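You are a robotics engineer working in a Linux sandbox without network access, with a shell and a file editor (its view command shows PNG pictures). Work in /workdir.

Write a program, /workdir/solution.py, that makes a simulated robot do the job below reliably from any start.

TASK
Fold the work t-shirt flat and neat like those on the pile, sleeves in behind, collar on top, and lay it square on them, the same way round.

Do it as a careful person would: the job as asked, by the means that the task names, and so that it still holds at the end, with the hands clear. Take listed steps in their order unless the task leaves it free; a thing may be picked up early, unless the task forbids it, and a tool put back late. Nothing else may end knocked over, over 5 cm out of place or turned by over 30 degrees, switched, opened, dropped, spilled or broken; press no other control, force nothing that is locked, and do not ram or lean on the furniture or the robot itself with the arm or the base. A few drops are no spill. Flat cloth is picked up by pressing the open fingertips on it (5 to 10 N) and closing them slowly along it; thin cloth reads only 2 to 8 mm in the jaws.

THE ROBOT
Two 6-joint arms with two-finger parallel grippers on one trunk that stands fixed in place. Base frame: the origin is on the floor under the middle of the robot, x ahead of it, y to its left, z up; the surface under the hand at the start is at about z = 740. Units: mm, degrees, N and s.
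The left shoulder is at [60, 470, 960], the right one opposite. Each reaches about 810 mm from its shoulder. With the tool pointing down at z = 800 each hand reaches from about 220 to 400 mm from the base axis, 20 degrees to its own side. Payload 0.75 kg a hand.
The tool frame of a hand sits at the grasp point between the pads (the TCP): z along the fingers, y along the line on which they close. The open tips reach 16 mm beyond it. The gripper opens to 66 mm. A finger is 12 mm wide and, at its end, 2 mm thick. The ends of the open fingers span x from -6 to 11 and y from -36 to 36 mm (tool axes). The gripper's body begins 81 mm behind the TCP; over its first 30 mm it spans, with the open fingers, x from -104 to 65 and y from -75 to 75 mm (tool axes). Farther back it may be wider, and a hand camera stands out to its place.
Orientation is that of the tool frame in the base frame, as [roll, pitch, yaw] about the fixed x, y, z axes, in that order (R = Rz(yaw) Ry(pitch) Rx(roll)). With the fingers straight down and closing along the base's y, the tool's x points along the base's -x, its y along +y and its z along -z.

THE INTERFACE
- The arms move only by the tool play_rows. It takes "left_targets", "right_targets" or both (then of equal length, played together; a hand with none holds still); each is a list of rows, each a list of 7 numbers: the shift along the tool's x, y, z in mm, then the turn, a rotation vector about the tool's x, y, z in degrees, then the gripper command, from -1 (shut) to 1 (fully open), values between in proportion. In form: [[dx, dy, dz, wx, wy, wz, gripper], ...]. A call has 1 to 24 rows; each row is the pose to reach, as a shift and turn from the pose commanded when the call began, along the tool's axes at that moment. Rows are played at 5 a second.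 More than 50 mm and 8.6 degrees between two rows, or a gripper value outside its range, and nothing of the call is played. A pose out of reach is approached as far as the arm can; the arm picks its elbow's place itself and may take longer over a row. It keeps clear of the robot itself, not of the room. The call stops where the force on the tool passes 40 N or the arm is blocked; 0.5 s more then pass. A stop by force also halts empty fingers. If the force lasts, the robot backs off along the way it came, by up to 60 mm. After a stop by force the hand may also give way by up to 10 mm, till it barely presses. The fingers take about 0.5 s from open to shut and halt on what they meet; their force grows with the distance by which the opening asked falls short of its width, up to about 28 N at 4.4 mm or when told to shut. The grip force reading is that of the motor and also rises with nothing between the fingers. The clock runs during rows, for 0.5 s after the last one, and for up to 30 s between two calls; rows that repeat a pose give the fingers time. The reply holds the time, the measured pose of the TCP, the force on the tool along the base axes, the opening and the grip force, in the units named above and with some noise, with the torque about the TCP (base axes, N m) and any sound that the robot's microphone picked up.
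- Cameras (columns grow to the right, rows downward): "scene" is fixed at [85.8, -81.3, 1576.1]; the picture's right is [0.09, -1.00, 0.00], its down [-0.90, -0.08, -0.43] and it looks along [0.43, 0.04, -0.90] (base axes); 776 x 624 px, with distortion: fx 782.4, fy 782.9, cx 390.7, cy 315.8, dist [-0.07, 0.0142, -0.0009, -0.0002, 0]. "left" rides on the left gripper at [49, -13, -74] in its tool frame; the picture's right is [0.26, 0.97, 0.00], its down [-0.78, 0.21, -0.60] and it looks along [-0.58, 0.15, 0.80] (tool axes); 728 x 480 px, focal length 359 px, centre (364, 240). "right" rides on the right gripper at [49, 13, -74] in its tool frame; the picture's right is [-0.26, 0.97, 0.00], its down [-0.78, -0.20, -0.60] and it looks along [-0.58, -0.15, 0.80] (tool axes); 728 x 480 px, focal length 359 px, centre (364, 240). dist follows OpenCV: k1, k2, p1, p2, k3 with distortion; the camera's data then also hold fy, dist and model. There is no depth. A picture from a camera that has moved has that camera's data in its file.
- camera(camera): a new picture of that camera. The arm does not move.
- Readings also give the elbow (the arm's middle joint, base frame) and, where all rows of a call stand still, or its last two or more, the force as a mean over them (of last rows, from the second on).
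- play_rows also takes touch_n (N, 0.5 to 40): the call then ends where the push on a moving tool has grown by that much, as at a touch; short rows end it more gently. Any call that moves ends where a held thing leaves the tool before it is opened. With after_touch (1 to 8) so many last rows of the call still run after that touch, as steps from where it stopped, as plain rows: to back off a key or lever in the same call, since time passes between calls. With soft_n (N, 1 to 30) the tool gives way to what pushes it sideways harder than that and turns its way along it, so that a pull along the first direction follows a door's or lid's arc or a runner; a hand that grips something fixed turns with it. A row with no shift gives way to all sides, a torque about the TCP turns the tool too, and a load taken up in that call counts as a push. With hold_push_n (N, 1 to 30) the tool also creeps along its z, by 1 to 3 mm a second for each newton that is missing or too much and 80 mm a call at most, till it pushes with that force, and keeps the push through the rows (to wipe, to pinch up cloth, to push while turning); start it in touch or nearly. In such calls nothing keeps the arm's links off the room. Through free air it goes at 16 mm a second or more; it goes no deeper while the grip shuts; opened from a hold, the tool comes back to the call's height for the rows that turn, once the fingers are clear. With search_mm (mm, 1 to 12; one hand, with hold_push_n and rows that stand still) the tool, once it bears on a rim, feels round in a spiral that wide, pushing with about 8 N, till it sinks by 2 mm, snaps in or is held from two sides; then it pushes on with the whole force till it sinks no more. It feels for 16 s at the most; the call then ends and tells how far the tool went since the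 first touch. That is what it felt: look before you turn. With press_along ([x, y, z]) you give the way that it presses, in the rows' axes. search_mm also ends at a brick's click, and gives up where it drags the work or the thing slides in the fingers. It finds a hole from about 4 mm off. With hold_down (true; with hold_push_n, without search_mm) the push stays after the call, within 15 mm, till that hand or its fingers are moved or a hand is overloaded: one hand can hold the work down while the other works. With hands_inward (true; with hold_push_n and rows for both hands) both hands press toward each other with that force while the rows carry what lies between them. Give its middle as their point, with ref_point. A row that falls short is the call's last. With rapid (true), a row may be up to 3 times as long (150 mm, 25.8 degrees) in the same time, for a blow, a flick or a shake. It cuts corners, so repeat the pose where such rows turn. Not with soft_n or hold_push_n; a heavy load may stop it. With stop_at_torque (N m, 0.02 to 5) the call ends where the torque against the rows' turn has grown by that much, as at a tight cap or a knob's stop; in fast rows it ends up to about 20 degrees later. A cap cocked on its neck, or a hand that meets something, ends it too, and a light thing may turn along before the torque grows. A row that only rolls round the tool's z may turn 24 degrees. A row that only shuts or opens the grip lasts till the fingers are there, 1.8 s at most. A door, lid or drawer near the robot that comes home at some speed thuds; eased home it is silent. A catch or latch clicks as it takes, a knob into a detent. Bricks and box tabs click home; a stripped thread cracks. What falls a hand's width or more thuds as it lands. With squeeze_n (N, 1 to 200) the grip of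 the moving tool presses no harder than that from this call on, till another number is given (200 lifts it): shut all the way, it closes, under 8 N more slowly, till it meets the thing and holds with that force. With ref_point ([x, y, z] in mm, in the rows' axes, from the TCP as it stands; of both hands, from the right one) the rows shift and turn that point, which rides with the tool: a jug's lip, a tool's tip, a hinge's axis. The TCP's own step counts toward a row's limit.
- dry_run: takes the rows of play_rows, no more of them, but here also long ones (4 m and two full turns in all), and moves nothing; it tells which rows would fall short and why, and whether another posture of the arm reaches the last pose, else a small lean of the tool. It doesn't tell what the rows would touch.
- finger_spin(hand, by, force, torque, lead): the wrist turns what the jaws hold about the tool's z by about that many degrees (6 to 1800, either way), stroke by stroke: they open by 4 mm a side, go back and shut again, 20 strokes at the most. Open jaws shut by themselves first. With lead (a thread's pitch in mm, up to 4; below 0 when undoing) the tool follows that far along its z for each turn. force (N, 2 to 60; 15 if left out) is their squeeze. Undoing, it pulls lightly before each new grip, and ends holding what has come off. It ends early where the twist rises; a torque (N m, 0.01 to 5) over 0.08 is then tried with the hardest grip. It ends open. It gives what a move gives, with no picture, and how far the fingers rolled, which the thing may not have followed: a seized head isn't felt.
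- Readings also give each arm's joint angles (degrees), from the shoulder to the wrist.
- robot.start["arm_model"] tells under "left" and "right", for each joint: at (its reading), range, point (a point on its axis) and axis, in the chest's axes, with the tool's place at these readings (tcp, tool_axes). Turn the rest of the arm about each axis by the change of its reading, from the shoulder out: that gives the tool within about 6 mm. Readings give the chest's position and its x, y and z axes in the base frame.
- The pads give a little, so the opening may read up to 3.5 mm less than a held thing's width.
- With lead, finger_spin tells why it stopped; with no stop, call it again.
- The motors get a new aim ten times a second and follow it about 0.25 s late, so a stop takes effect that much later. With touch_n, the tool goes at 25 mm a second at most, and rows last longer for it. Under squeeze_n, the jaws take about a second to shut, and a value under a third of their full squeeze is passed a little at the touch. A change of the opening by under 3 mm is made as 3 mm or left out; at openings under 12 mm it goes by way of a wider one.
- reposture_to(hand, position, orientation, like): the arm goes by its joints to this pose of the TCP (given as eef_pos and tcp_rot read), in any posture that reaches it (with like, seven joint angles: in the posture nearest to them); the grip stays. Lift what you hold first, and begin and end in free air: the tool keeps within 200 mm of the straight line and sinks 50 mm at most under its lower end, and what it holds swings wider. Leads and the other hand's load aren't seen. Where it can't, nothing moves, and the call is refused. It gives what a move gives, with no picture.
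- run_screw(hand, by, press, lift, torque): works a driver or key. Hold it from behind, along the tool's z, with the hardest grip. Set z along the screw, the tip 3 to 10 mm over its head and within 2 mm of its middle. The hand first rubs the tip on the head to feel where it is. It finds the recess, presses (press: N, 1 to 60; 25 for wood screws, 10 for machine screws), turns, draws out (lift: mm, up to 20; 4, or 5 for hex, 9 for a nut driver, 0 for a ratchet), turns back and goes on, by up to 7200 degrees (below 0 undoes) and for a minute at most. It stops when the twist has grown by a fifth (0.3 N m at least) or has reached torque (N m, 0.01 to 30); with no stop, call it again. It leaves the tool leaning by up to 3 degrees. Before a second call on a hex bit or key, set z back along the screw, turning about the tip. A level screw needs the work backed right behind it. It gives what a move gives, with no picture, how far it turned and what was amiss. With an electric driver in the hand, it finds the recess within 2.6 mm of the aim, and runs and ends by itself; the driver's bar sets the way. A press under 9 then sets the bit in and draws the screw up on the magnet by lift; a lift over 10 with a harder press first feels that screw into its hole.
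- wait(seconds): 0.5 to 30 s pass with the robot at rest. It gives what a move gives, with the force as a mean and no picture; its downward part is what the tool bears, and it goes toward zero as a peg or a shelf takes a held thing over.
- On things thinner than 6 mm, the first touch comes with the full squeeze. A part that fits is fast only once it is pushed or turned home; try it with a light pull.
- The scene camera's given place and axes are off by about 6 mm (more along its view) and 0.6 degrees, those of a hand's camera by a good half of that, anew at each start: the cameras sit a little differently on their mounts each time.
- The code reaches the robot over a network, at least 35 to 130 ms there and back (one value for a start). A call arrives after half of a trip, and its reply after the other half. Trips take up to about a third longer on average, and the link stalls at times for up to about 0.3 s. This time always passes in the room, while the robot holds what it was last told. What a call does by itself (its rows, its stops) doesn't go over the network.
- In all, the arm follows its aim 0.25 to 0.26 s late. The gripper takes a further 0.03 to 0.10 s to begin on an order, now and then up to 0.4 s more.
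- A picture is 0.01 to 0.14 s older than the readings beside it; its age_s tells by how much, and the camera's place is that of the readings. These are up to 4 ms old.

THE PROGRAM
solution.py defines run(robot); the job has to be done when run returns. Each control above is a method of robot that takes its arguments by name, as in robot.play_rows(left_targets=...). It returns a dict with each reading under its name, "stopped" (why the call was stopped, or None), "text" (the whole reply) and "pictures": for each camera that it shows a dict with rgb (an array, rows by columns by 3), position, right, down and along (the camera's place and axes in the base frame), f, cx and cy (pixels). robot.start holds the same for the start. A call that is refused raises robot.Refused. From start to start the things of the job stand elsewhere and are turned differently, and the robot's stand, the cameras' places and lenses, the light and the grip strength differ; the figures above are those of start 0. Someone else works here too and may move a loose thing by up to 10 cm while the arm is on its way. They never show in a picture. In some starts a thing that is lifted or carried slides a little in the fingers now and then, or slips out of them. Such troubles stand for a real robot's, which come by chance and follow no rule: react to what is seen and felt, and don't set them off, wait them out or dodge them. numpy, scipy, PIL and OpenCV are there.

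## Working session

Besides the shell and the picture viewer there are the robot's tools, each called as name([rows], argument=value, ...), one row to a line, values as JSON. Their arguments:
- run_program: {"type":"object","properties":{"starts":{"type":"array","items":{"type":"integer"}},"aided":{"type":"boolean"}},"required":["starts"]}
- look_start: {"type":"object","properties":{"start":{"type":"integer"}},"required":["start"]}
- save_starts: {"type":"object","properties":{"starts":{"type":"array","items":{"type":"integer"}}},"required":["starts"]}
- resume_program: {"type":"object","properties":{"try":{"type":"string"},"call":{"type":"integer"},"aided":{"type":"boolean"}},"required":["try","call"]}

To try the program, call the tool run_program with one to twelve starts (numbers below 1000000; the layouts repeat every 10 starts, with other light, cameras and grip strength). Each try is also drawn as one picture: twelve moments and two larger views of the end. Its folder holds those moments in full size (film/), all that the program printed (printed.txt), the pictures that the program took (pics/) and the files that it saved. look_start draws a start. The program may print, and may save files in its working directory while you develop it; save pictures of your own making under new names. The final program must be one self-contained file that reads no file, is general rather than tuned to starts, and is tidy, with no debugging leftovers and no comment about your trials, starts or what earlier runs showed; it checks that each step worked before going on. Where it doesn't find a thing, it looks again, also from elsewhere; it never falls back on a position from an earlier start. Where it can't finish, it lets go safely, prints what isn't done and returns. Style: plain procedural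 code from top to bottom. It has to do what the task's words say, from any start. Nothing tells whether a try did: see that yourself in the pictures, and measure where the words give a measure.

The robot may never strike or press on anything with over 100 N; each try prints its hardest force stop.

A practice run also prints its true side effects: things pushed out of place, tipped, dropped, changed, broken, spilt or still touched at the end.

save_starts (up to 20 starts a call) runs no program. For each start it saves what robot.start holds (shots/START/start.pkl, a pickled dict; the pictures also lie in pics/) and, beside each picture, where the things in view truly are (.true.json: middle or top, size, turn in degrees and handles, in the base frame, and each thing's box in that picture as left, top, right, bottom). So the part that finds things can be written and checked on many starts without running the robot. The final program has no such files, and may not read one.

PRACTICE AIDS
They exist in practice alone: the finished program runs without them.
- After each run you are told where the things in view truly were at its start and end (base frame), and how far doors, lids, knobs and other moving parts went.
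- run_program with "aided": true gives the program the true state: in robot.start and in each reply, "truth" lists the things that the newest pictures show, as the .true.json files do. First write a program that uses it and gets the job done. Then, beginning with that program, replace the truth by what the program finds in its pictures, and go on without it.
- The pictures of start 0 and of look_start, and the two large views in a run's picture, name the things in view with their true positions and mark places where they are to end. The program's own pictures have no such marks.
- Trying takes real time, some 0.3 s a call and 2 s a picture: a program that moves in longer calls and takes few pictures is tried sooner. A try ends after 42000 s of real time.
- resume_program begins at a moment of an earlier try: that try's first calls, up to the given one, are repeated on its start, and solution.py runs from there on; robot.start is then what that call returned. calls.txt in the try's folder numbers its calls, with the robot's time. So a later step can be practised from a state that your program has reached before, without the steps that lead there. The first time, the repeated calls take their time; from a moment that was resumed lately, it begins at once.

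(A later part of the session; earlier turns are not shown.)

```bash
cd /workdir && cat src/d_find.py src/e_hands.py
```

```text
# ---------------------------------------------------------------- finding the pile and the shirt

# Outline of a folded shirt, its collar toward +x.
PILE_OUTLINE = np.array([[-171, -135], [142, -137], [175, -72], [163, -30], [163, 30], [175, 72], [142, 137],
                         [-171, 135], [-177, 0]], float)
PILE_HALF = np.array([186.0, 143.0])

# The cross fold lies this far from the hem.
LOWER_HALF = 318.0


def outline_points(polygon, gap=12):
    """Points along an anticlockwise polygon, and the outward normals there."""
    points, normals = [], []
    for a, b in zip(polygon, np.roll(polygon, -1, axis=0)):
        length = np.linalg.norm(b - a)
        count = max(1, round(length / gap))
        points += [a + (b - a) * (i + 0.5) / count for i in range(count)]
        normals += [turned(-90, b - a) / length] * count
    return np.array(points), np.array(normals)


def pose_grid(centre, spans, steps):
    ranges = [c + np.arange(-span, span + step / 2, step) for c, span, step in zip(centre, spans, steps)]
    return np.stack(np.meshgrid(*ranges), -1).reshape(-1, 3)


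def fit_pile(views, outline, top, near):
    """The pose of the pile, as (x, y, direction of the collar), and the share of its outline that shows."""
    chart = chart_of(views[::-1], TABLE + 6, top)

    def scores(poses, margin, gap):
        points, normals = outline_points(outline, gap)
        smooth = cv2.GaussianBlur(chart, (0, 0), margin / CELL / 2)
        parts = [(lookup(smooth, placed(some[:, None], points - margin * normals))
                  - lookup(smooth, placed(some[:, None], points + margin * normals))).mean(1) / 2
                 for some in np.array_split(poses, len(poses) // 4000 + 1)]
        return np.concatenate(parts)

    poses = pose_grid((480, -250, 0), (260, 450, 90), (14, 14, 6)) if near is None else \
        pose_grid(near, (130, 130, 36), (10, 10, 4))
    pose = poses[scores(poses, 18, 40).argmax()]
    best = []
    for pose in [pose] + ([pose + [0, 0, 180]] if near is None else []):
        for margin, size in ((10, 4), (5, 1.5)):
            poses = pose_grid(pose, (5 * size, 5 * size, 1.5 * size), (size, size, 0.3 * size))
            score = scores(poses, margin, 12)
            pose = poses[score.argmax()]
        best.append((score.max(), np.array([*pose[:2], wrap(pose[2])])))
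    score, pose = max(best, key=lambda pair: pair[0])
    return pose, score


def shirt_mask(views, pile):
    """The map cells of the largest piece of cloth beside the pile."""
    chart = chart_of(views, TABLE + 5)
    hidden = np.zeros(chart.shape, np.uint8)
    outline = placed(pile, [[180, 142], [-180, 142], [-180, -142], [180, -142]])
    for view in views:
        eye = view['position']
        shadow = eye[:2] + (outline - eye[:2]) * (eye[2] - TABLE) / (eye[2] - PILE_TOP)
        hull = cv2.convexHull(cell_of(np.r_[outline, shadow])[:, ::-1].astype(np.int32))
        cv2.fillConvexPoly(hidden, hull, 1)
    cloth = (chart > 0.3) & (cv2.dilate(hidden, disc(5)) == 0) & (MAP_XY[..., 0] > 150) & (MAP_XY[..., 0] < 820)
    cloth = cv2.morphologyEx(cloth.astype(np.uint8), cv2.MORPH_OPEN, disc(2))
    cloth = cv2.morphologyEx(cloth, cv2.MORPH_CLOSE, disc(3))
    contours = cv2.findContours(cloth, cv2.RETR_EXTERNAL, cv2.CHAIN_APPROX_NONE)[0]
    largest = max(contours, key=cv2.contourArea, default=None)
    if largest is None or cv2.contourArea(largest) * CELL ** 2 < 10000:
        raise Trouble('the shirt was not seen')
    return cv2.drawContours(np.zeros_like(cloth), [largest], 0, 1, -1)


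def border_of(mask):
    """The border of a mask as points, anticlockwise."""
    contour = max(cv2.findContours(mask, cv2.RETR_EXTERNAL, cv2.CHAIN_APPROX_NONE)[0], key=len)[:, 0]
    points = MAP_XY[contour[:, 1], contour[:, 0]]
    return points if cv2.contourArea(points.astype(np.float32), True) > 0 else points[::-1]


def place_at(mask, tip):
    """Where to pinch an end of the cloth, and the direction from that end into the cloth."""
    inside = MAP_XY[mask > 0]
    inward = bearing(inside[np.linalg.norm(inside - tip, axis=1) < 45].mean(0) - tip)
    return np.maximum(tip + 22 * way(inward), [252, -np.inf]), inward


def tips_of(mask, toward):
    """The ends that stick out, best first. Ends that lie toward the given vector count more."""
    border = border_of(mask)
    body = cv2.morphologyEx(mask, cv2.MORPH_OPEN, disc(17))
    jutting = np.minimum(lookup(cv2.distanceTransform(1 - body, cv2.DIST_L2, 5), border) * CELL, 60)
    score = np.linalg.norm(border - MAP_XY[mask > 0].mean(0), axis=1) + jutting + border @ toward
    tips = []
    while len(tips) < 6 and score.max() > -np.inf:
        tips.append(border[score.argmax()])
        score[np.linalg.norm(border - tips[-1], axis=1) < 90] = -np.inf
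    return tips


def corners_of(mask, radius, sharpness):
    """The border, and the indices on it of corners where cloth fills less than this share of a disc."""
    border, kernel = border_of(mask), disc(round(radius / CELL))
    filled = lookup(cv2.filter2D(mask.astype(np.float32), -1, kernel / kernel.sum()), border)
    least = np.min([np.roll(filled, i) for i in range(-8, 9)], axis=0)
    return border, np.flatnonzero((filled == least) & (filled < sharpness))


def seam_chart(view, level):
    """Thin dark lines in the cloth, as complex numbers whose angle is twice that of the line's normal."""
    cloth = cv2.erode((sample(view, view['kind'], MAP_XY, level) > 0.5).astype(np.uint8), disc(3))
    grey = sample(view, view['grey'], MAP_XY, level)
    xx, xy, yy = (gaussian_filter(grey, 1.3, order=order) for order in ((2, 0), (1, 1), (0, 2)))
    across = xx - yy + 2j * xy
    dark = np.maximum(xx + yy + np.abs(across), 0)
    noise = np.median(dark[cloth > 0]) if cloth.any() else 1
    return gaussian_filter(np.tanh((dark / (3 * noise + 1e-6)) ** 2) * cloth * np.exp(1j * np.angle(across)), 1.3)


def collar_scores(seams, poses):
    """How well the two lines of the collar's front band show. A pose is the middle between the collar's peaks and
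    the direction of the head."""
    t = np.radians(np.linspace(-78, 78, 25))
    best = -1
    for depth in (39, 46, 53, 60, 67, 74, 81):
        arcs = [np.stack([-(depth + band) * np.cos(t) ** 1.1, (73 + band) * np.sin(t)], -1) for band in (0, 20)]
        normals = np.angle(np.concatenate([np.gradient(arc, axis=0) @ [1j, -1] for arc in arcs]))
        found = lookup(seams, placed(poses[:, None], np.concatenate(arcs)))
        best = np.maximum(best, (found * np.exp(-2j * (normals + np.radians(poses[:, 2:])))).real.mean(1))
    return best


def find_collar(views, mask):
    """The collar's pose. None unless its peaks lie on the shirt's border, with the front up."""
    border, corners = corners_of(mask, 20, 0.47)
    pairs = [(a, b) for a in corners for b in corners
             if 125 < np.linalg.norm(border[b] - border[a]) < 175 and (b - a) % len(border) < 130]
    if not pairs:
        return None
    poses = np.array([[*(border[a] + border[b]) / 2, bearing(border[b] - border[a]) - 90] for a, b in pairs])
    near = (poses[:, None] + pose_grid((0, 0, 0), (8, 8, 6), (4, 4, 3))).reshape(-1, 3)
    scores = np.max([collar_scores(seam_chart(view, TABLE + 5), near).reshape(len(poses), -1)
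                     for view in views], (0, 2))
    scores *= lookup(mask, placed(poses, [-6, 0])) == 0
    note('collar', poses[scores.argmax()], scores.max())  #D
    return poses[scores.argmax()] if scores.max() > 0.22 else None


def find_far_edge(border):
    """The pose of the cloth's far edge and the indices of its left and right end. None unless it is long and straight."""
    left, right = (np.argmax(border @ way(angle)) for angle in (40, -45))
    points = np.roll(border, -right, axis=0)[:(left - right) % len(border)][25:-25]
    if len(points) < 110:
        return None
    slope, offset = np.polyfit(points[:, 1], points[:, 0], 1)
    line = np.array([offset, 0, -np.degrees(np.arctan(slope))])
    return (line, left, right) if abs(line[2]) < 20 and np.abs(relative(line, points)[:, 0]).max() < 22 else None


def find_waist(mask):
    """For each hand the place on its side where the cross fold belongs, and the direction from there along the fold.
    None unless the lower half of the shirt lies flat, its hem away from the robot."""
    border = border_of(mask)
    hem = find_far_edge(border)
    if not hem:
        return None
    line, left, right = hem
    local, ends, flaws = relative(line, border), [], []
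    for corner, side in ((left, 1), (right, -1)):
        flank = local[(corner + side * np.arange(300)) % len(border)]
        flank = flank[np.argmax(flank[:, 0] < -50):np.argmax(flank[:, 0] < -260)]
        if len(flank) < 60:
            return None
        fit = np.polyfit(*flank.T, 1)
        flaws.append(np.abs(np.polyval(fit, flank[:, 0]) - flank[:, 1]).max())
        ends.append([-LOWER_HALF, np.polyval(fit, -LOWER_HALF) - 18 * side])
    note('waist', line, np.array(ends).ravel(), np.array(flaws))  #D
    if max(flaws) > 22 or not 408 < ends[0][1] - ends[1][1] < 470 or placed(line, ends)[:, 0].min() < 315:
        return None
    return {hand: (placed(line, end), line[2] - 90 * side) for hand, end, side in zip(HANDS, ends, (1, -1))}


def fold_edge(border):
    edge = find_far_edge(border)
    if not edge:
        raise Trouble('the shirt is not folded straight across', 'spread', 'afresh')
    return edge[0]


def find_fold(mask):
    """For each hand a place near its end of the cross fold, and the direction from there along the fold."""
    border = border_of(mask)
    line = fold_edge(border)
    along = relative(line, border)
    along = along[along[:, 0] > -25, 1]
    return {'left': (placed(line, [-18, along.max() - 18]), line[2] - 90),
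            'right': (placed(line, [-18, along.min() + 18]), line[2] + 90)}


def measure_half(views, mask):
    """The pose of the shirt folded in half (middle of the fold, direction of the collar) and its length."""
    line = fold_edge(border_of(mask))
    collar = find_collar(views, mask)
    if collar is None:
        raise Trouble('the collar does not lie on top', 'smooth', 'spread', 'other end')
    back, middle = relative(line, collar[:2])
    skew = wrap(collar[2] - line[2] - 180)
    note('half', collar, 'length', -back, 'skew', skew)  #D
    if not 347 < -back < 392 or abs(skew) > 7:
        raise Trouble('the cross fold is not where it belongs', 'spread', 'spread', 'afresh')
    return np.array([*placed(line, [0, middle]), line[2] + 180]), -back


def covered_mask(views, pile):
    """The map cells of the pile with the shirt on it."""
    charts = np.array([chart_of([view], SHIRT_TOP) for view in views])
    cloth = ((charts.max(0) > 0.3) & (charts.min(0) > -0.3)).astype(np.uint8)
    cloth = cv2.morphologyEx(cv2.morphologyEx(cloth, cv2.MORPH_CLOSE, disc(2)), cv2.MORPH_OPEN, disc(2))
    pieces = cv2.connectedComponents(cloth)[1]
    piece = lookup(pieces, placed(pile, PILE_OUTLINE / 2)).max()
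    if not piece:
        raise Trouble('the shirt was not seen on the pile')
    return (pieces == piece).astype(np.uint8)


def overhangs(mask, pile):
    """For each direction in the pile's frame, and the left and right end of the side that faces that way: how far
    cloth stands out beyond the bare pile."""
    points, normals = outline_points(PILE_OUTLINE, 6)
    found = {}
    for side in (0, 90, 180, 270):
        rays = points[:, None] + np.arange(1, 80)[:, None] * way(side)
        beyond = lookup(mask, placed(pile, rays)).sum(1)
        for end in (1, -1):
            part = (normals @ way(side) > 0.7) & (end * points @ way(side + 90) > 40)
            found[side, end] = np.percentile(beyond[part], 85)
    return found


def collar_on_pile(views, pile):
    poses = pose_grid((170, 0, 0), (32, 28, 9), (4, 4, 3))
    poses = at(placed(pile, poses[:, :2]), pile[2] + poses[:, 2])
    score = max(collar_scores(seam_chart(view, PILE_TOP + 6), poses).max() for view in views)
    note('collar on pile', score)  #D
    return score > 0.22


# ---------------------------------------------------------------- looking and pinching

# From here a hand, rolled right round, looks down on the table and leaves the scene camera's view free.
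LOOKOUT = {'left': (np.array([380.0, 260, 1320]), 168, 40), 'right': (np.array([400.0, -420, 1330]), -168, 38)}
CAMERA = {'left': np.array([49, -13, -74]), 'right': np.array([49, 13, -74])}


def look(hands, aside=(0, 0, 0)):
    """Views of the table from the scene camera and from these empty hands."""
    move(rapid=True, **{hand: [goal(p + aside, azimuth(hand, p + aside) + roll, lean, 1), goal(), goal()]
                        for hand, (p, roll, lean) in LOOKOUT.items() if hand in hands})
    return [view for view in map(take_view, ('scene', *hands)) if view]


def reading_error(hand):
    """How far the fingertips are shifted and turned from where they are read, as the hand's camera tells.
    The hand rises where the camera sees too little of the table."""
    for _ in range(3):
        if take_view(hand):
            break
        note('no registration', hand)  #D
        move(**{hand: [goal(aim(hand) + [0, 0, 80]), goal(), goal()]})
    turn, shift = np.split(state['change'][hand], 2)
    to_tips = tool_axes(state[hand][3], state[hand][4:6]) @ ([0, 0, TIP] - CAMERA[hand])
    error = (shift + Rotation.from_rotvec(turn, degrees=True).apply(to_tips) - to_tips) * [1, 1, 0]
    note('reading error', hand, error, turn)  #D
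    return error, turn


def pinch_pose(hand, xy, heading, level=TABLE, slant=0):
    """The pose nearest to this heading and slant in which both fingertips get to the place, or None."""
    if lookup(state['room'], xy) < 48 or level < PILE_TOP and (np.abs(relative(state['pile'], xy)) < PILE_HALF + 32).all():
        return None
    out = azimuth(hand, xy)
    for cost in range(0, 100, 3):
        for swing in range(-cost, cost + 1, 3):
            for tilt in {slant + cost - abs(swing), slant - cost + abs(swing)}:
                head = out + wrap(heading + swing - out)
                lean = tilt * way(head)
                p = at(xy, level) - TIP * pointing(lean)
                if abs(tilt) <= 42 and abs(head - out) < 165 and reaches(hand, p + at(8 * way(out), 0), lean) \
                        and reaches(hand, p + [0, 0, 50], lean) and clears(p, head, lean):
                    return p, head, lean
    return None


def pinch(poses, opening=1, lift=45):
    """Presses the open fingertips on the cloth at the given poses, closes them and lifts a little."""
    move(rapid=True, **{hand: [goal(p + [0, 0, 200], head, lean, opening)] for hand, (p, head, lean) in poses.items()})
    move(**{hand: [goal(p + [0, 0, 150], lean=lean), goal(), goal()] for hand, (p, _, lean) in poses.items()})
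    places, ways = {}, {}
    for hand, (p, head, lean) in poses.items():
        error, turn = reading_error(hand)
        places[hand] = p - error
        ways[hand] = [goal(p - error + [0, 0, rise], head - turn[2], lean + [turn[1], -turn[0]]) for rise in (70, 35, 35)]
    move(**ways)
    free = {hand: upward_force(hand) for hand in poses}
    with suppress(Trouble):
        move(**{hand: [goal(p + aim(hand) - measured(hand) + [0, 0, rise]) for rise in (22, 12, 6, 2)]
                for hand, p in places.items()})
    press(free)
    for hand in poses:  #D
        note('pinch', hand, 'miss', measured(hand) - places[hand])  #D
    shut(poses)
    shift(poses, [0, 0, lift])
    check_hold(poses)
```

```bash
cd /workdir && cat src/f_pile.py src/z_run.py; cat exp.py; cat tools/hooks.py; cat tools/mk.py
```

```text
# ---------------------------------------------------------------- sliding the pile
# Both hands must reach it for the last fold, so it is slid nearer, and back again afterwards.

GYRATION = 122.0

# Pushes square on a side of the pile, in its own frame: point of contact, direction, travel of its middle.
PUSHES = np.array([[*((along * way(side + 90) - way(side)) * PILE_HALF), side, travel]
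                   for side in (0, 90, 180, -90) for along in (-0.66, -0.48, -0.3, -0.14, 0, 0.14, 0.3, 0.48, 0.66)
                   for travel in (20, 35, 50, 70, 95, 125, 160, 200)])


def slid(pose, push, share=1.0):
    """The pile's pose after this share of a push."""
    travel = push[..., 3] * share
    turn = np.degrees(-turned(-push[..., 2], push[..., :2])[..., 1] * travel / GYRATION ** 2)
    chord = turned(push[..., 2] + turn / 2, [1, 0]) * (travel * np.sinc(turn / 360))[..., None]
    return at(placed(pose, chord), pose[..., 2] + turn)


def edge(poses, direction):
    """How far the pile extends in this direction."""
    return poses[..., :2] @ way(direction) + np.abs(turned(direction - poses[..., 2], [1, 0])) @ PILE_HALF


def can_push(poses, pushes, y_limit):
    """Whether the right hand has reach and room for the pushes, and it and the pile keep off the platform and the shirt."""
    limits = {180: max(-178, edge(state['home'], 180) + 8), 90: y_limit, -90: max(590, edge(state['home'], -90) + 50)}
    fine = True
    for share in (0, 0.5, 1):
        now = slid(poses, pushes, share)
        ahead = turned(now[..., 2] + pushes[..., 2], [1, 0])
        tip = placed(now, pushes[..., :2]) - (30 if share == 0 else 0) * ahead
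        span = np.linalg.norm(tip - 4 * ahead - SHOULDER['right'][:2], axis=-1)
        fine = fine & (span > 200) & (span < 588) & (tip[..., 0] > np.minimum(252 + 60 * ahead[..., 0], 275)) \
            & (tip[..., 1] > state['home'][1] - 320) & (tip[..., 1] < y_limit - 36 * np.abs(ahead[..., 0]) - 8)
        for direction, limit in limits.items():
            fine &= edge(now, direction) < np.maximum(limit, edge(poses, direction) + 3)
    return fine


def push_planner(good, y_limit):
    """A function that gives the best next push toward the good poses, by value iteration over a grid of poses."""
    low, step, shape = np.array([330.0, -540, -96]), np.array([10.0, 10, 4]), (25, 38, 38)
    grid = low + step * np.moveaxis(np.indices(shape), 0, -1).reshape(-1, 3)
    pushes = PUSHES[np.abs(slid(np.zeros(3), PUSHES)[:, 2]) < 62]
    cost, many = 1 + pushes[:, 3] / 400, 20.0

    def outcomes(poses, pushes):
        cell = np.rint((slid(poses, pushes) - low) / step).astype(int)
        fine = can_push(poses, pushes, y_limit) & ((cell >= 0) & (cell < shape)).all(-1)
        return np.where(fine, np.ravel_multi_index(np.moveaxis(cell, -1, 0), shape, mode='clip'), -1).astype(np.int32)

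    moves, done = np.array([outcomes(grid, push) for push in pushes]), good(grid)
    value = np.append(np.where(done, 0, many), np.inf)
    for _ in range(30):
        to_go = np.where(done, 0, np.minimum(many, np.min([c + value[m] for c, m in zip(cost, moves)], axis=0)))
        value[:-1] = gaussian_filter(to_go.reshape(shape), 0.95, mode='constant', cval=many).ravel()

    def best_push(pose, barred):
        total = cost + value[outcomes(pose, pushes)]
        for push in barred:
            total[np.linalg.norm(pushes[:, :2] - push[:2], axis=1) < 30] = np.inf
        if total.min() == np.inf:
            raise Trouble('there is no room to push the pile')
        return pushes[total.argmin()]

    return best_push


def push_pile(pose, push, slack):
    """Pushes the foot of the pile with both fingertips of the right hand, taking it to lie this much inside the
    pile's outline. Gives the pose that the pile should then have."""
    poses = slid(pose, push, np.linspace(0, 1, 7))
    tips, directions = placed(poses, push[:2]), poses[:, 2] + push[2]
    outs = np.array([azimuth('right', tip) for tip in tips])
    heads = directions + 360 * np.round((outs[3] - directions[3]) / 360)
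    if np.abs(heads - outs).max() > 160:
        heads -= 180 * np.sign(heads[3] - outs[3])
    error, turn = np.zeros(3), np.zeros(3)

    def tips_at(i, beyond, height):
        for tilt in (18, 13, 8, 4, 0):
            lean = tilt * way(directions[i])
            p = at(tips[i] + beyond * way(directions[i]), TABLE + height) - TIP * pointing(lean) - error
            if reaches('right', p, lean) and clears(p, heads[i], lean):
                break
        return goal(p, heads[i] - turn[2], lean + [turn[1], -turn[0]], 1)

    move(rapid=True, right=[tips_at(0, -30, 220)])
    move(right=[tips_at(0, -30, 160), goal(), goal()])
    error, turn = reading_error('right')
    for gap in (30, 55):
        move(right=[tips_at(0, -gap, 70), tips_at(0, -gap, 35), tips_at(0, -gap, 10), goal()])
        if measured('right')[2] - aim('right')[2] < 10:
            break
    else:
        raise Trouble('the fingers found no room beside the pile')
    note('push', push, 'lag', measured('right') - aim('right'))  #D
    slack -= 1.5 * (measured('right') - aim('right'))[:2] @ way(directions[0])
    move(step=25, right=[tips_at(i, slack - 6, 10) for i in range(6)] + [tips_at(6, slack, 10), goal(), tips_at(6, -30, 14)])
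    move(right=[tips_at(6, -35, 140)])
    return poses[-1]


def see_pile(expected=None):
    """Finds the pile, looking from other places too if need be. Gives the views."""
    for aside in ((0, 0, 0), (30, 70, -30), (-20, -70, -30)):
        views = look(HANDS, aside)
        pose, score = fit_pile(views, *state['shape'], expected)
        note('pile', pose, score)  #D
        if score > 0.4:
            state['pile'] = pose
            return views
    raise Trouble('the pile was not found')


def slide_pile(good, y_limit):
    """Pushes the pile, keeping it right of y_limit, until good(its pose)."""
    best_push = None if good(state['pile']) else push_planner(good, y_limit)
    slack, barred = dict.fromkeys(PUSHES[:, 2], 0), []
    for _ in range(30):
        if good(state['pile']):
            return
        push = best_push(state['pile'], barred)
        try:
            expected = push_pile(state['pile'], push, slack[push[2]])
        except Trouble as trouble:
            note('TROUBLE', trouble)  #D
            barred.append(push)
            shift(['right'], [0, 0, 130])
            see_pile(state['pile'])
            continue
        note('pile expected', expected, 'slack', slack[push[2]])  #D
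        see_pile(expected)
        short = (placed(expected, push[:2]) - placed(state['pile'], push[:2])) @ way(expected[2] + push[2])
        slack[push[2]], barred = np.clip(slack[push[2]] + 0.5 * short, -12, 25), []
    if not good(state['pile']):
        raise Trouble('the pile did not slide to its place')


def out_of_the_way(poses):
    return (edge(poses, 90) < -165) & (poses[..., 0] < max(465, state['home'][0] + 15))


def within_reach(poses):
    """Whether both hands can lay the last fold on a pile that lies so."""
    turning, end = placed(poses, [-165, -122]), placed(poses, [-165, 135])
    return (np.linalg.norm(turning - SHOULDER['left'][:2], axis=-1) < 775) & (turning[..., 0] > 235) \
        & (np.linalg.norm(end - SHOULDER['left'][:2], axis=-1) < 742) & (poses[..., 0] < 472)


def back_home(poses):
    home = state['home']
    return (np.linalg.norm(poses[..., :2] - home[:2], axis=-1) < 28) & (np.abs(poses[..., 2] - home[2]) < 16)


# ---------------------------------------------------------------- the job

def fold_in_half(remedy):
    """Leaves the shirt folded across, front up. The remedy tells from which step on this has to be done."""
    if remedy == 'smooth':
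        return fold_across(find_fold(see_shirt()[1]))
    slide_pile(out_of_the_way, 50)
    if remedy != 'spread':
        start_afresh({'heap': [0, 0.2], 'afresh': [0, -3], 'other end': [0, 3]}[remedy])
    fold_across(spread_out(away=remedy != 'spread'))


def fold_shirt():
    """Goes through the steps, and after any trouble takes them up again where the remedy says."""
    remedy, troubles = 'heap', Counter()
    for _ in range(ATTEMPTS):
        try:
            if state['covered']:
                take_off_pile()
            fold_in_half(remedy)
            views, mask = see_shirt()
            measure_half(views, mask)
            note('shirt edge', border_of(mask)[:, 1].min())  #D
            slide_pile(within_reach, np.clip(border_of(mask)[:, 1].min() + 2, -72, -55))
            checkpoint('ready')  #D
            fold_onto_pile(*measure_half(*see_shirt()))
            look(['left'])
            square_up()
            pat_down()
            return check_result()
        except Trouble as trouble:
            note('TROUBLE', trouble)  #D
            reason, *remedies = trouble.args
            remedy = remedies[troubles[reason] % len(remedies)] if remedies else 'afresh'
            troubles[reason] += 1
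            let_go()
    raise Trouble(reason)


def put_pile_back():
    for _ in range(3):
        with suppress(Trouble):
            return slide_pile(back_home, 150)
        let_go()
        see_pile(state['pile'])
    slide_pile(back_home, 150)


def begin(robot):
    state.clear()
    state.update(robot=robot, reply=robot.start, grain=np.zeros(MAP_XY.shape[:2], np.float32),
                 change={hand: np.zeros(6) for hand in HANDS}, shape=(PILE_OUTLINE, PILE_TOP), covered=False)
    for hand in HANDS:
        adopt_reading(hand, 1)


def run(robot):
    begin(robot)
    try:
        see_pile()
    except Trouble as trouble:
        print(f'The shirt is not folded: {trouble.args[0]}.')
        return
    state['home'] = state['pile']
    for step, undone in ((fold_shirt, 'The shirt is not folded on the pile'), (put_pile_back, 'The pile is not in its place')):
        try:
            step()
        except Trouble as trouble:
            print(f'{undone}: {trouble.args[0]}.')
            let_go()
    report(); checkpoint('home')  #D
ATTEMPTS = 1
_run = run
def run(robot):
    try:
        _run(robot)
    except Exception:
        note(_tb.format_exc())


import pickle as _pickle, zlib as _zlib, base64 as _b64, traceback as _tb
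_LOG = open('log.txt', 'w', buffering=1)
np.set_printoptions(suppress=True, linewidth=200, precision=1)
def note(*a): print(*[round(float(x), 2) if isinstance(x, (float, np.floating)) else x for x in a], file=_LOG)
def trace_move(rows):
    state['n'] = state.get('n', 0) + 1; r = state['reply']
    for h in rows:
        note(f" #{state['n']} t{r['time']:.1f} {h[0]}", np.round(state[h][:6]).astype(int), 'err', np.round(measured(h) - aim(h)).astype(int), 'F', np.round(r[h + '_ft_force']).astype(int), 'w', r[h + '_grip_width'], r[h + '_gripper_force'])
    if r['stopped'] or 'short' in r['text']: note('STOP', r['stopped'], [l for l in r['text'].split('\n') if 'short' in l])
def trace_picture(camera, r):
    state['n'] = state.get('n', 0) + 1
    note(f" #{state['n']} picture", camera)
    for t in r.get('truth', []):
        if t['name'] == 'work t-shirt':
            state['true_shirt'] = t
            if camera == 'scene': note('  TRUE shirt', np.array(t['own_corners']).astype(int).tolist(), np.array(t['neck']).astype(int).tolist(), t['lies_open'], t['top_z'], 'corners', np.array(t['corners'])[:, :2].astype(int).tolist())
    T = sorted([t for t in r.get('truth', []) if t['name'].startswith('folded')], key=lambda t: t['centre'][2])
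    if len(T) == 2:
        state['true_pile'] = np.array([[*t['centre'][:2], t['yaw'] + 90] for t in T])
        if camera == 'right': note('  TRUE pile', *state['true_pile'])
def checkpoint(name):
    d = {k: v for k, v in state.items() if k not in ('robot', 'reply', 'room')}; d['grain'] = np.clip(np.rint(d['grain'] * 30), -127, 127).astype(np.int8)
    open(f"ck_{name}_{state['n']}.bin", 'wb').write(_zlib.compress(_pickle.dumps(d))); note('CHECKPOINT', name, state['n'])
def restore(robot):
    """picks the checkpoint whose time fits"""
    blob = _b64.b64decode(min(RESUME, key=lambda r: abs(r[0] - robot.start['time']))[1])
    state.update(_pickle.loads(_zlib.decompress(blob)), robot=robot, reply=robot.start, room=np.full(MAP_XY.shape[:2], 999)); state['grain'] = state['grain'].astype(np.float32) / 30
    note('restored', state['n'], robot.start['time'])
def report():
    t = state['true_shirt']; P = state['true_pile'][1]
    note('REPORT corners', relative(P, np.array(t['corners'])[:, :2]).astype(int).tolist(), 'neck', relative(P, t['neck'][:2]), 'own', relative(P, np.array(t['own_corners'])[:, :2]).astype(int).tolist(), 'top', t['top_z'])
# mk.py final | mk.py dev | mk.py exp.py [run:checkpoint ...]
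import sys,glob,re,base64
src=''.join(open(f).read() for f in sorted(glob.glob('/workdir/src/*.py')))
if sys.argv[1]=='final':
    out=''.join(l for l in src.splitlines(True) if not l.rstrip().endswith('#D'))
else:
    out=src+open('/workdir/tools/hooks.py').read()
    if sys.argv[1]!='dev':
        out+='RESUME=[]\n'
        for a in sys.argv[2:]:
            run,ck=a.split(':'); f=max(glob.glob(f'/workdir/runs/{run}/ck_{ck}*.bin'),key=lambda f:int(f[:-4].split('_')[-1])); n=f[:-4].split('_')[-1]
            t=[float(l.split()[1]) for l in open(f'/workdir/runs/{run}/calls.txt') if l.split()[0]==n][0]; print(run,'call',n,'t',t)
            out+=f'RESUME.append(({t},{base64.b64encode(open(f,"rb").read()).decode()!r}))\n'
        out+=open(sys.argv[1]).read()
compile(out,'solution','exec')
open('/workdir/solution.py','w').write(out)
```

```bash
cd /workdir && cat src/g_steps.py
```

```text
# ---------------------------------------------------------------- spreading the shirt

def see_shirt():
    """Views, and the shirt's cells on the map. A pile that someone has moved belongs where it is now."""
    before = state['pile']
    views = look(['left']) if holds('right') else see_pile(before)
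    if np.linalg.norm(state['pile'][:2] - before[:2]) > 30:
        state['home'] = state['home'] + state['pile'] - before
    move(rapid=True, left=[goal([390, 470, 1290], 165, 30), goal(), goal()])
    views += filter(None, [take_view('left')])
    state['room'] = room_chart(views)
    return views, shirt_mask(views, state['pile'])


def first_reachable(hand, mask, tips, heading=None):
    for tip in tips:
        place, inward = place_at(mask, tip)
        pose = pinch_pose(hand, place, inward if heading is None else heading)
        if pose:
            return pose
    raise Trouble(f'the {hand} hand reaches no end of the shirt')


def lay_out_long(hand):
    """Hangs the shirt from this hand and lays it along the table's front, the held end to the right."""
    p, beside_pile = aim(hand), edge(state['pile'], 90) + 70
    if hand == 'left':
        hang = [goal([380, np.clip(p[1], 150, 480), 1250], -30, 0), goal([335, 640, 1480], -30)]
        lay = [goal([330, 620, 1430]), goal([320, max(-40, beside_pile), 790], -60, 0)]
    else:
        hang = [goal([380, max(70, beside_pile + 110), 1280], 60, 0)]
        lay = [goal([370, max(60, beside_pile + 110), 1120]), goal([320, max(-90, beside_pile), 790], 90, 0)]
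    move(**{hand: [goal(at(p[:2], max(p[2], 930))), *hang]})
    check_hold([hand])
    state.update(covered=False, shape=(PILE_OUTLINE, PILE_TOP))
    move(**{hand: lay})
    release([hand])


def park(hand):
    release([hand])
    move(**{hand: [goal(SHOULDER[hand] + [300, 0, 140], lean=0)]})


def let_go():
    """Opens and raises both hands, after laying on the table what hangs from them."""
    for hand in sorted(HANDS, key=holds):
        hangs = list(filter(holds, HANDS)) == [hand] and aim(hand)[2] > 900
        for step in (lay_out_long, park) if hangs else (park,):
            with suppress(Trouble):
                step(hand)


def start_afresh(toward):
    """Lays the shirt out long from an end that lies toward the given vector."""
    for _ in range(4):
        try:
            mask = see_shirt()[1]
            pose = pinch_pose('left', *place_at(mask, tips_of(mask, toward)[0]))
            if pose:
                pinch({'left': pose})
                return lay_out_long('left')
            toward = [0, -3]
            pinch({'right': first_reachable('right', mask, tips_of(mask, toward))})
            lay_out_long('right')
        except Trouble as trouble:
            note('TROUBLE', trouble)  #D
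            let_go()
    raise Trouble('the shirt could not be picked up')


def stretch_out(away):
    """Lifts the shirt with both hands, so that it falls open, and lays it down away from the robot or toward it.
    The right hand keeps its hold."""
    gap = np.linalg.norm(aim('left') - aim('right'))
    aside = next((y for y in (0, 25) if lookup(state['room'], [700, 395 - y]) > 15), 50)
    right, span = (-105, min(gap, 670)) if away else (-195 - aside, min(gap + 90, 685))
    note('rope', away, gap, width('left'), width('right'))  #D

    def both(*waypoints):
        move(left=[tips_to('left', [x - behind, right + span - slack, z], -45) for x, behind, z, slack in waypoints],
             right=[tips_to('right', [x, right + slack, z], 45) for x, _, z, slack in waypoints])
        check_hold(HANDS)

    if away:
        both((340, 0, 950, 20), (275, 0, 1270, 0))
        both((280, 0, 1160, 0), (430, 40, 930, 0), (640, 110, 815, 5), (635, 110, 785, 20))
    else:
        both((480, 60, 1020, 50), (470, 0, 1340, 20), (520, 0, 1365, 0))
        both((690, 0, 1355, 0), (700, 0, 1320, 0), (680, 0, 1282, 0), (450, 0, 1052, 0), (225, 0, 827, 8),
             (238, 0, 795, 35), (260, 0, 790, 40))
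        move(right=[goal(head=0)])
    release(['left'])


def spread_out(away):
    """Holds the shirt by the cuff at its right end. Held at the hem too and laid away from the robot, it shows its
    other cuff; held at both cuffs and laid toward the robot, it lies flat. Gives the ends of the cross fold."""
    mask = see_shirt()[1]
    if away:
        poses = {'right': first_reachable('right', mask, tips_of(mask, [0, -3])[:2])}
    else:
        poses = {hand: first_reachable(hand, mask, [max(border_of(mask), key=lambda p: p @ [-0.3, side])], -60 * side)
                 for hand, side in zip(HANDS, (1, -1))}
    side, was_away = 1, False
    for _ in range(7):
        checkpoint('unspread')  #D
        if 'left' not in poses:
            held = poses['right'][0] if poses else aim('right')
            border, corners = corners_of(mask, 40, 0.42)
            ends = [p for p in border[corners] if np.linalg.norm(p - held[:2]) > 400]
            poses['left'] = first_reachable('left', mask, sorted(ends, key=lambda p: -p @ [side, 0.8]), -45)
        pinch(poses, opening=0.4)
        stretch_out(away)
        mask = see_shirt()[1]
        waist = not away and find_waist(mask)
        if waist:
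            release(['right'])
            return waist
        poses, side = {}, -1 if away else 1
        away, was_away = not away and (not was_away or bool(find_far_edge(border_of(mask)))), away
    raise Trouble('the shirt did not fall open', 'other end')


# ---------------------------------------------------------------- folding

# For the last fold, the hands hold the shirt this far from its cross fold.
HOLDS = {'left': 18, 'right': 262}


def fold_across(ends):
    """Hangs the shirt from the ends of its cross fold, so that its wrinkles drop out, and draws it flat."""
    poses = {hand: pinch_pose(hand, *ends[hand]) for hand in HANDS}
    if not all(poses.values()):
        raise Trouble('the fold is out of reach', 'spread', 'afresh')
    gathered = sum(18 * abs(np.sin(np.radians(poses[hand][1] - ends[hand][1]))) for hand in HANDS)
    half_span = (np.linalg.norm(ends['left'][0] - ends['right'][0]) - gathered + 8) / 2
    note('fold ends', ends, poses, half_span)  #D

    def both(*waypoints):
        ways = {}
        for hand, side in zip(HANDS, (1, -1)):
            head = poses[hand][1] - ends[hand][1] - 90 * side
            ways[hand] = [tips_to(hand, [x, 228 + side * half_span, z], head) for x, z in waypoints]
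        move(**ways)
        check_hold(HANDS)

    pinch(poses, opening=0.7)
    note('widths', width('left'), width('right'))  #D
    both((200 + aim('left')[0] / 2, 950), (330, 1160), (203, 1155))
    both((200, 1120), (213, 1055), (390, 990), (592, 758))
    release(HANDS)


def take_fold_line(half):
    """Pinches all layers at two places on the right fold line."""
    poses = {hand: pinch_pose(hand, placed(half, [HOLDS[hand], 143]), half[2] - 190, slant=21) for hand in HANDS}
    if not all(poses.values()):
        raise Trouble('the fold line is out of reach', 'smooth', 'spread')
    pinch(poses, lift=18)
    note('widths', width('left'), width('right'), poses)  #D
    if width('right') < 4.3:
        raise Trouble('the right hand does not get all layers', 'smooth', 'spread')


def fold_onto_pile(half, length):
    """Lifts the half-folded shirt along its right fold line, so that this side hangs behind, carries it over the
    pile and lays it down in a U, which turns the left side under."""
    pile = state['pile']
    head = pile[2] + 170
    for v, z in ((70, 1010), (125, 960)):
        move(rapid=z > 1000, **{hand: [goal(at(placed(pile, [u, v]), z), head, 0), goal()]
                                for hand, u in zip(HANDS, (-170, 110))})
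    errors = {hand: (reading_error(hand)[0] + measured(hand) - aim(hand)) * [1, 1, 0] for hand in HANDS}
    move(rapid=True, left=[goal([480, 200, 1050], 0, 0)], right=[goal([400, -250, 1050], 30, 0)])

    take_fold_line(half)
    ends = {'left': HOLDS['left'] - length / 2, 'right': HOLDS['right'] - length / 2 + 5}
    half_span = (ends['right'] - ends['left']) / 2
    middle = (aim('left') + aim('right'))[:2] / 2
    shift(HANDS, [0, 0, 60])
    swing = [(0, middle + [0, 60], 1000), (20, (450, 130), 1200), (55, (480, 60), 1270), (90, (500, -50), 1280)]
    move(**{hand: [goal(at(centre + side * half_span * way(turn), z), turn - 10, 21 * way(-10))
                   for turn, centre, z in swing] for hand, side in zip(HANDS, (1, -1))})
    check_hold(HANDS)

    def lay(step, *waypoints):
        """Each waypoint: the left and the right hand's place across the pile, and their height over it."""
        move(step, **{hand: [tips_to(hand, at(placed(pile, [ends[hand], w[i]]), PILE_TOP + w[2]) - errors[hand], head)
                             for w in waypoints] for i, hand in enumerate(HANDS)})
        check_hold(HANDS)

    state['covered'] = True
    lay(45, (128, 118, 490), (125, 113, 485))
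    checkpoint('hang')  #D
    lay(35, (25, 7, 450), (-74, -94, 362), (-116, -146, 316), (-116, -146, 269))
    lay(30, (-93, -115, 240), (8, -8, 135), (112, 98, 32), (140, 125, 14))
    release(HANDS)


def pat_down():
    """Presses the folds of the laid shirt flat with the open fingertips."""
    places = [(-150, -95, 0), (-150, 95, 0), (80, 112, 90), (-40, -115, 90), (-125, -122, 90), (-120, -90, 45),
              (-135, -105, -45), (-150, -10, 0)]
    for u, v, turn in places:
        xy = placed(state['pile'], [u, v])
        heading = state['pile'][2] + turn
        pose = pinch_pose('right', xy, heading, PILE_TOP + 9)
        if pose:
            p, head, lean = pose
            move(right=[goal(p + [0, 0, 80], head, lean, 0.6), goal(p + [0, 0, 15]), goal(p), goal(p + [0, 0, 1]),
                        goal(p + [0, 0, 80])])
            take_view('scene'); note('PAT', u, v, state.get('true_shirt', {}).get('top_z'))  #D


def see_packet():
    """Views from above the laid shirt, and its overhangs. From now on the pile is known by this shape."""
    views = []
    for aside in ((-10, 100, 0), (0, 0, 0), (30, 70, -30), (-20, 40, -30)):
        if len(views) < 2:
            views += look(['right'], aside)[1:]
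    if not views:
        raise Trouble('the shirt was not seen on the pile')
    mask = covered_mask(views, state['pile'])
    border = relative(state['pile'], border_of(mask)).astype(np.float32)
    state['shape'] = cv2.approxPolyDP(border, 3, True)[:, 0].astype(float), SHIRT_TOP
    note('VERDICT', [int(v) for v in overhangs(mask, state['pile']).values()]); report(); checkpoint('seen')  #D
    return views, overhangs(mask, state['pile'])


def square_up():
    """Where the shirt stands out beyond the pile, draws it in by the corner opposite."""
    for _ in range(3):
        beyond = see_packet()[1]
        needs = {(side, end): beyond[(side + 180) % 360, -end] - 1.5 * beyond[side, end] for side, end in beyond}
        side, end = max(needs, key=needs.get)
        pull = min(0.8 * needs[side, end], 45) * way(side)
        corner = np.rint(way(side) + end * way(side + 90)) * [128, 108] - [14, 0] - pull
        pose = pinch_pose('right', placed(state['pile'], corner), state['pile'][2] + side % 180, PILE_TOP + 4)
        if needs[side, end] < 10 or not pose:
            return
        note('PULL', side, end, pull, corner)  #D
        with suppress(Trouble):
            pinch({'right': pose}, opening=-0.1, lift=24)
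            move(step=10, right=[goal(aim('right') + at(turned(state['pile'][2], pull + 4 * way(side)), 0)), goal()])
        release(['right'])


def check_result():
    views, beyond = see_packet()
    if not collar_on_pile(views, state['pile']) or max(beyond.values()) > 30:
        raise Trouble('the shirt does not lie square on the pile')


def take_off_pile():
    """Brings the shirt from the pile back to the table, if the fingers find it there."""
    for place in ((-140, 100), (120, 100), (0, 0), (120, -90), (-120, -90)):
        for hand in HANDS:
            xy = placed(state['pile'], place)
            pose = pinch_pose(hand, xy, azimuth(hand, xy), SHIRT_TOP)
            if pose and state['covered']:
                with suppress(Trouble):
                    pinch({hand: pose}, opening=0.4)
                    lay_out_long(hand)
                let_go()
    state.update(covered=False, shape=(PILE_OUTLINE, PILE_TOP))
```

```bash
cd /workdir && cat tools/end.py; ls runs | grep 056; grep -E "REPORT|VERDICT|PULL|^half|^widths" runs/056*/log.txt | cut -c1-230; python3 tools/end.py seen,home $(ls runs | grep -E "056_start(85|87|88|90|91|92|93)")
```

```text
# end.py ck runs... : pile-frame views at a checkpoint
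exec(open('/workdir/tools/dev.py').read())
ims=[]
for run in sys.argv[2:]:
    for ck in sys.argv[1].split(','):
        if not glob.glob(f'/workdir/runs/{run}/ck_{ck}*'): continue
        V=look_at(run,ck)
        for v in [V[0],V[-1]]: ims.append(label(pile_view(v,state['pile'],795,s=1.25),run[9:]+' '+ck))
grid(ims,6)
056_start84
056_start85
056_start86
056_start87
056_start88
056_start89
056_start90
056_start91
056_start92
056_start93
runs/056_start84/log.txt:widths 2.2 2.7
runs/056_start84/log.txt:REPORT corners [[318, 671], [39, 773], [-159, 395], [162, 176]] neck [ -3.2 454.3] own [[-159, 406], [50, 765], [156, 725], [81, 199]] top 777.0
runs/056_start85/log.txt:widths 3.3 3.3
runs/056_start85/log.txt:half [ 253.   208.  -179.2] length 366.05 skew 0.45
runs/056_start85/log.txt:half [ 253.   208.  -179.2] length 366.17 skew 0.43
runs/056_start85/log.txt:widths 7.5 8.1 {'left': (array([594.2,  68.9, 753.9]), np.float64(-12.651599840237083), array([29.3, -6.6])), 'right': (array([351.5,  66.1, 754.6]), np.float64(-3.6515998402370897), array([24. , -1.5]))}
runs/056_start85/log.txt:VERDICT [12, 6, 18, 10, 5, 0, 7, 2]
runs/056_start85/log.txt:REPORT corners [[147, 133], [-177, 135], [-168, -136], [145, -148]] neck [169.2  -6.7] own [[118, 65], [109, -24], [19, 53], [6, -4]] top 844.0
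runs/056_start85/log.txt:PULL 270 -1 [ -0. -11.] [-142.  -97.]
runs/056_start85/log.txt:VERDICT [11, 5, 16, 8, 2, 0, 8, 14]
runs/056_start85/log.txt:REPORT corners [[139, 135], [-178, 135], [-166, -155], [145, -148]] neck [170.   -7.2] own [[118, 65], [109, -24], [18, 53], [6, -6]] top 823.0
runs/056_start85/log.txt:VERDICT [11, 5, 17, 8, 1, 0, 9, 16]
runs/056_start85/log.txt:REPORT corners [[138, 137], [-179, 135], [-166, -156], [145, -148]] neck [169.5  -8. ] own [[118, 65], [109, -24], [18, 53], [6, -6]] top 820.0
runs/056_start85/log.txt:REPORT corners [[126, 69], [-189, 23], [-137, -262], [176, -207]] neck [176.5 -71.1] own [[116, -5], [119, -95], [19, -30], [14, -90]] top 821.0
runs/056_start86/log.txt:REPORT corners [[195, 386], [-12, 990], [-282, 757], [-79, 342]] neck [-141.5  396.2] own [[-125, 707], [-4, 976], [-255, 699], [173, 363]] top 815.0
runs/056_start87/log.txt:widths 4.0 3.6
runs/056_start87/log.txt:half [ 254.   254.  -184.6] length 357.69 skew -3.81
runs/056_start87/log.txt:half [ 254.   254.  -184.6] length 357.68 skew -3.81
runs/056_start87/log.txt:widths 7.3 6.3 {'left': (array([586. , 107.2, 754.9]), np.float64(-10.824911080594653), array([20.6, -3.9])), 'right': (array([338.5, 107.5, 752.9]), np.float64(13.175088919405347), array([35.1,  8.2]))}
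runs/056_start87/log.txt:VERDICT [0, 0, 16, 13, 5, 1, 6, 22]
runs/056_start87/log.txt:REPORT corners [[139, 152], [-182, 136], [-167, -166], [131, -138]] neck [153.6  -5.2] own [[126, 48], [99, -44], [-25, 36], [53, -34]] top 829.0
runs/056_start87/log.txt:VERDICT [0, 0, 17, 13, 8, 1, 6, 28]
runs/056_start87/log.txt:REPORT corners [[140, 152], [-181, 138], [-166, -172], [131, -138]] neck [154.4  -5.7] own [[126, 48], [99, -44], [-25, 36], [53, -34]] top 823.0
runs/056_start87/log.txt:REPORT corners [[57, 133], [-202, -57], [-17, -307], [213, -113]] neck [157.    9.3] own [[104, 39], [133, -52], [-16, -54], [89, -70]] top 822.0
runs/056_start88/log.txt:widths 3.3 3.5
runs/056_start88/log.txt:half [ 246.   204.  -181.5] length 363.39 skew -0.88
runs/056_start88/log.txt:half [ 246.   204.  -181.5] length 363.49 skew -0.89
runs/056_start88/log.txt:widths 6.8 5.0 {'left': (array([582. ,  58.5, 753.9]), np.float64(-10.660248381049584), array([29.5, -5.5])), 'right': (array([340.2,  60.9, 754.9]), np.float64(-10.660248381049563), array([20.6, -3.9]))}
runs/056_start88/log.txt:VERDICT [0, 0, 20, 4, 48, 9, 15, 16]
runs/056_start88/log.txt:REPORT corners [[137, 133], [-187, 128], [-214, -143], [123, -147]] neck [149.4 -12.1] own [[101, 54], [46, -24], [-22, 36], [-14, -13]] top 826.0
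runs/056_start88/log.txt:PULL 0 -1 [38.4  0. ] [  75.6 -108. ]
runs/056_start88/log.txt:VERDICT [1, 0, 20, 1, 33, 6, 10, 25]
runs/056_start88/log.txt:REPORT corners [[136, 128], [-187, 128], [-197, -159], [131, -146]] neck [151.  -13.3] own [[101, 54], [50, -22], [-22, 36], [-11, -16]] top 827.0
runs/056_start88/log.txt:PULL 0 -1 [26.4  0. ] [  87.6 -108. ]
runs/056_start88/log.txt:VERDICT [2, 6, 15, 0, 21, 5, 8, 33]
runs/056_start88/log.txt:REPORT corners [[136, 124], [-187, 124], [-182, -170], [138, -144]] neck [156.  -13.2] own [[102, 55], [54, -18], [-22, 37], [-8, -17]] top 828.0
runs/056_start88/log.txt:PULL 0 -1 [8.9 0. ] [ 105.1 -108. ]
runs/056_start88/log.txt:VERDICT [5, 9, 17, 0, 21, 10, 7, 35]
runs/056_start88/log.txt:REPORT corners [[137, 122], [-189, 127], [-181, -172], [142, -142]] neck [159.6 -13.4] own [[102, 54], [55, -17], [-22, 37], [-9, -17]] top 819.0
runs/056_start88/log.txt:REPORT corners [[265, -56], [32, 70], [-131, -212], [125, -352]] neck [161.1  22.6] own [[73, 7], [113, -70], [27, -110], [81, -125]] top 820.0
runs/056_start89/log.txt:REPORT corners [[123, 389], [-2, 841], [-359, 859], [-255, 212]] neck [-262.8  517.2] own [[123, 389], [-10, 840], [-351, 838], [-225, 219]] top 824.0
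runs/056_start90/log.txt:widths 3.1 2.7
runs/056_start90/log.txt:half [ 245.   216.  -176.2] length 369.26 skew 5.2
runs/056_start90/log.txt:half [ 245.   216.  -176.2] length 369.42 skew 5.18
runs/056_start90/log.txt:widths 6.2 5.9 {'left': (array([585.7,  66.2, 754.3]), np.float64(-14.411980529591148), array([26.2, -6.7])), 'right': (array([343.1,  70.6, 754.9]), np.float64(-2.4119805295911476), array([21. , -0.9]))}
runs/056_start90/log.txt:VERDICT [0, 4, 20, 7, 18, 6, 2, 9]
runs/056_start90/log.txt:REPORT corners [[122, 146], [-195, 145], [-174, -147], [149, -134]] neck [159.4  -8.6] own [[108, 112], [72, 25], [2, 61], [-15, -23]] top 825.0
runs/056_start90/log.txt:PULL 0 -1 [8.9 0. ] [ 105.1 -108. ]
runs/056_start90/log.txt:VERDICT [0, 10, 19, 3, 18, 6, 2, 10]
runs/056_start90/log.txt:REPORT corners [[123, 137], [-193, 143], [-174, -149], [155, -133]] neck [157.2 -19.2] own [[107, 111], [73, 26], [2, 61], [-15, -23]] top 825.0
runs/056_start90/log.txt:VERDICT [0, 10, 20, 4, 15, 10, 3, 13]
runs/056_start90/log.txt:REPORT corners [[115, 145], [-194, 144], [-173, -151], [155, -133]] neck [157.2 -19.2] own [[107, 111], [73, 26], [2, 61], [-15, -23]] top 812.0
runs/056_start90/log.txt:REPORT corners [[129, -184], [136, 98], [-169, 143], [-198, -145]] neck [150.9 -69.5] own [[123, 67], [75, -11], [11, 34], [-20, -44]] top 813.0
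runs/056_start91/log.txt:widths 3.2 2.9
runs/056_start91/log.txt:half [ 245.   228.  -183.8] length 370.62 skew -3.93
runs/056_start91/log.txt:half [ 245.   228.  -183.8] length 370.74 skew -3.92
runs/056_start91/log.txt:widths 5.6 6.4 {'left': (array([591.8,  87.4, 754.6]), np.float64(-12.847145689479007), array([23.4, -5.3])), 'right': (array([346.9,  84.6, 754.3]), np.float64(5.152854310520979), array([26.9,  2.4]))}
runs/056_start91/log.txt:VERDICT [15, 0, 20, 14, 29, 1, 5, 14]
runs/056_start91/log.txt:REPORT corners [[154, 143], [-177, 142], [-187, -150], [126, -144]] neck [158.8   0.8] own [[107, 52], [87, -44], [-22, 38], [40, -36]] top 830.0
runs/056_start91/log.txt:PULL 0 -1 [23.8  0. ] [  90.2 -108. ]
runs/056_start91/log.txt:VERDICT [16, 0, 19, 13, 20, 0, 1, 21]
runs/056_start91/log.txt:REPORT corners [[154, 143], [-177, 142], [-180, -155], [133, -137]] neck [161.6   1.3] own [[107, 52], [91, -39], [-22, 38], [41, -34]] top 830.0
runs/056_start91/log.txt:PULL 0 -1 [16.4  0. ] [  97.6 -108. ]
runs/056_start91/log.txt:VERDICT [16, 1, 19, 13, 12, 0, 0, 25]
runs/056_start91/log.txt:REPORT corners [[154, 143], [-176, 140], [-183, -150], [139, -131]] neck [163.4   3.7] own [[108, 53], [94, -35], [-22, 38], [43, -33]] top 829.0
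runs/056_start91/log.txt:PULL 180 -1 [-13.3   0. ] [-128.7  108. ]
runs/056_start91/log.txt:VERDICT [14, 1, 19, 15, 12, 7, 0, 28]
runs/056_start91/log.txt:REPORT corners [[151, 147], [-177, 140], [-182, -159], [139, -132]] neck [164.    4.5] own [[107, 54], [94, -35], [-23, 39], [43, -33]] top 815.0
runs/056_start91/log.txt:REPORT corners [[145, -102], [159, 169], [-169, 175], [-187, -124]] neck [167.2  26.8] own [[112, 78], [95, -11], [-18, 67], [45, -6]] top 814.0
runs/056_start92/log.txt:widths 3.8 3.4
runs/056_start92/log.txt:half [ 236.   222.  -178.5] length 352.75 skew 1.15
runs/056_start92/log.txt:half [ 236.   222.  -178.5] length 352.69 skew 1.12
runs/056_start92/log.txt:widths 5.3 6.8 {'left': (array([566.1,  82.5, 754.9]), np.float64(-9.567504101196029), array([20.7, -3.5])), 'right': (array([322. ,  79.7, 754.9]), np.float64(-0.5675041011960218), array([21. , -0.2]))}
runs/056_start92/log.txt:VERDICT [0, 0, 22, 11, 8, 4, 10, 6]
runs/056_start92/log.txt:REPORT corners [[130, 147], [-193, 136], [-170, -141], [126, -144]] neck [153.7   1.1] own [[119, 76], [109, -33], [-4, 21], [7, -38]] top 836.0
runs/056_start92/log.txt:PULL 270 -1 [ -0.  -11.1] [-142.   -96.9]
runs/056_start92/log.txt:VERDICT [0, 0, 21, 6, 10, 5, 12, 11]
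runs/056_start92/log.txt:REPORT corners [[131, 136], [-193, 136], [-169, -152], [126, -146]] neck [152.7  -3.8] own [[118, 75], [109, -33], [-5, 22], [6, -38]] top 817.0
runs/056_start92/log.txt:PULL 0 -1 [8.6 0. ] [ 105.4 -108. ]
runs/056_start92/log.txt:VERDICT [0, 0, 21, 6, 10, 4, 12, 12]
runs/056_start92/log.txt:REPORT corners [[131, 136], [-193, 135], [-169, -152], [127, -149]] neck [151.9  -7.3] own [[118, 75], [108, -34], [-5, 22], [6, -38]] top 817.0
runs/056_start92/log.txt:PULL 0 -1 [8.6 0. ] [ 105.4 -108. ]
runs/056_start92/log.txt:VERDICT [0, 0, 20, 4, 10, 10, 13, 14]
runs/056_start92/log.txt:REPORT corners [[125, 137], [-193, 136], [-169, -153], [127, -152]] neck [150.1 -14.2] own [[119, 75], [109, -33], [-5, 22], [6, -38]] top 812.0
runs/056_start92/log.txt:REPORT corners [[146, -50], [60, 225], [-244, 130], [-136, -138]] neck [128.9  88.8] own [[72, 164], [94, 57], [-29, 76], [-1, 22]] top 814.0
runs/056_start93/log.txt:widths 3.5 3.2
runs/056_start93/log.txt:half [ 226.   231.  -181.5] length 365.86 skew -0.64
runs/056_start93/log.txt:half [ 226.   231.  -181.5] length 365.85 skew -0.64
runs/056_start93/log.txt:widths 6.4 6.7 {'left': (array([566.1,  84. , 754.9]), np.float64(-10.846941470678253), array([20.6, -4. ])), 'right': (array([322. ,  86.1, 754.9]), np.float64(4.153058529321754), array([20.9,  1.5]))}
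runs/056_start93/log.txt:VERDICT [1, 0, 20, 9, 28, 10, 16, 12]
runs/056_start93/log.txt:REPORT corners [[141, 143], [-183, 139], [-195, -132], [124, -157]] neck [157.4 -14.9] own [[107, 44], [83, -57], [0, 26], [24, -39]] top 828.0
runs/056_start93/log.txt:PULL 0 -1 [22.4  0. ] [  91.6 -108. ]
runs/056_start93/log.txt:VERDICT [3, 9, 14, 4, 18, 8, 14, 20]
runs/056_start93/log.txt:REPORT corners [[143, 135], [-181, 133], [-184, -142], [147, -142]] neck [164.3 -21.5] own [[107, 44], [87, -53], [0, 26], [27, -38]] top 831.0
runs/056_start93/log.txt:VERDICT [3, 8, 17, 5, 18, 9, 14, 23]
runs/056_start93/log.txt:REPORT corners [[143, 135], [-183, 134], [-179, -152], [146, -144]] neck [163.9 -22.4] own [[107, 43], [86, -54], [0, 25], [27, -39]] top 821.0
runs/056_start93/log.txt:REPORT corners [[84, 121], [-206, -23], [-83, -276], [213, -127]] neck [174.7 -10.7] own [[93, 22], [119, -73], [6, -40], [58, -87]] top 823.0
```

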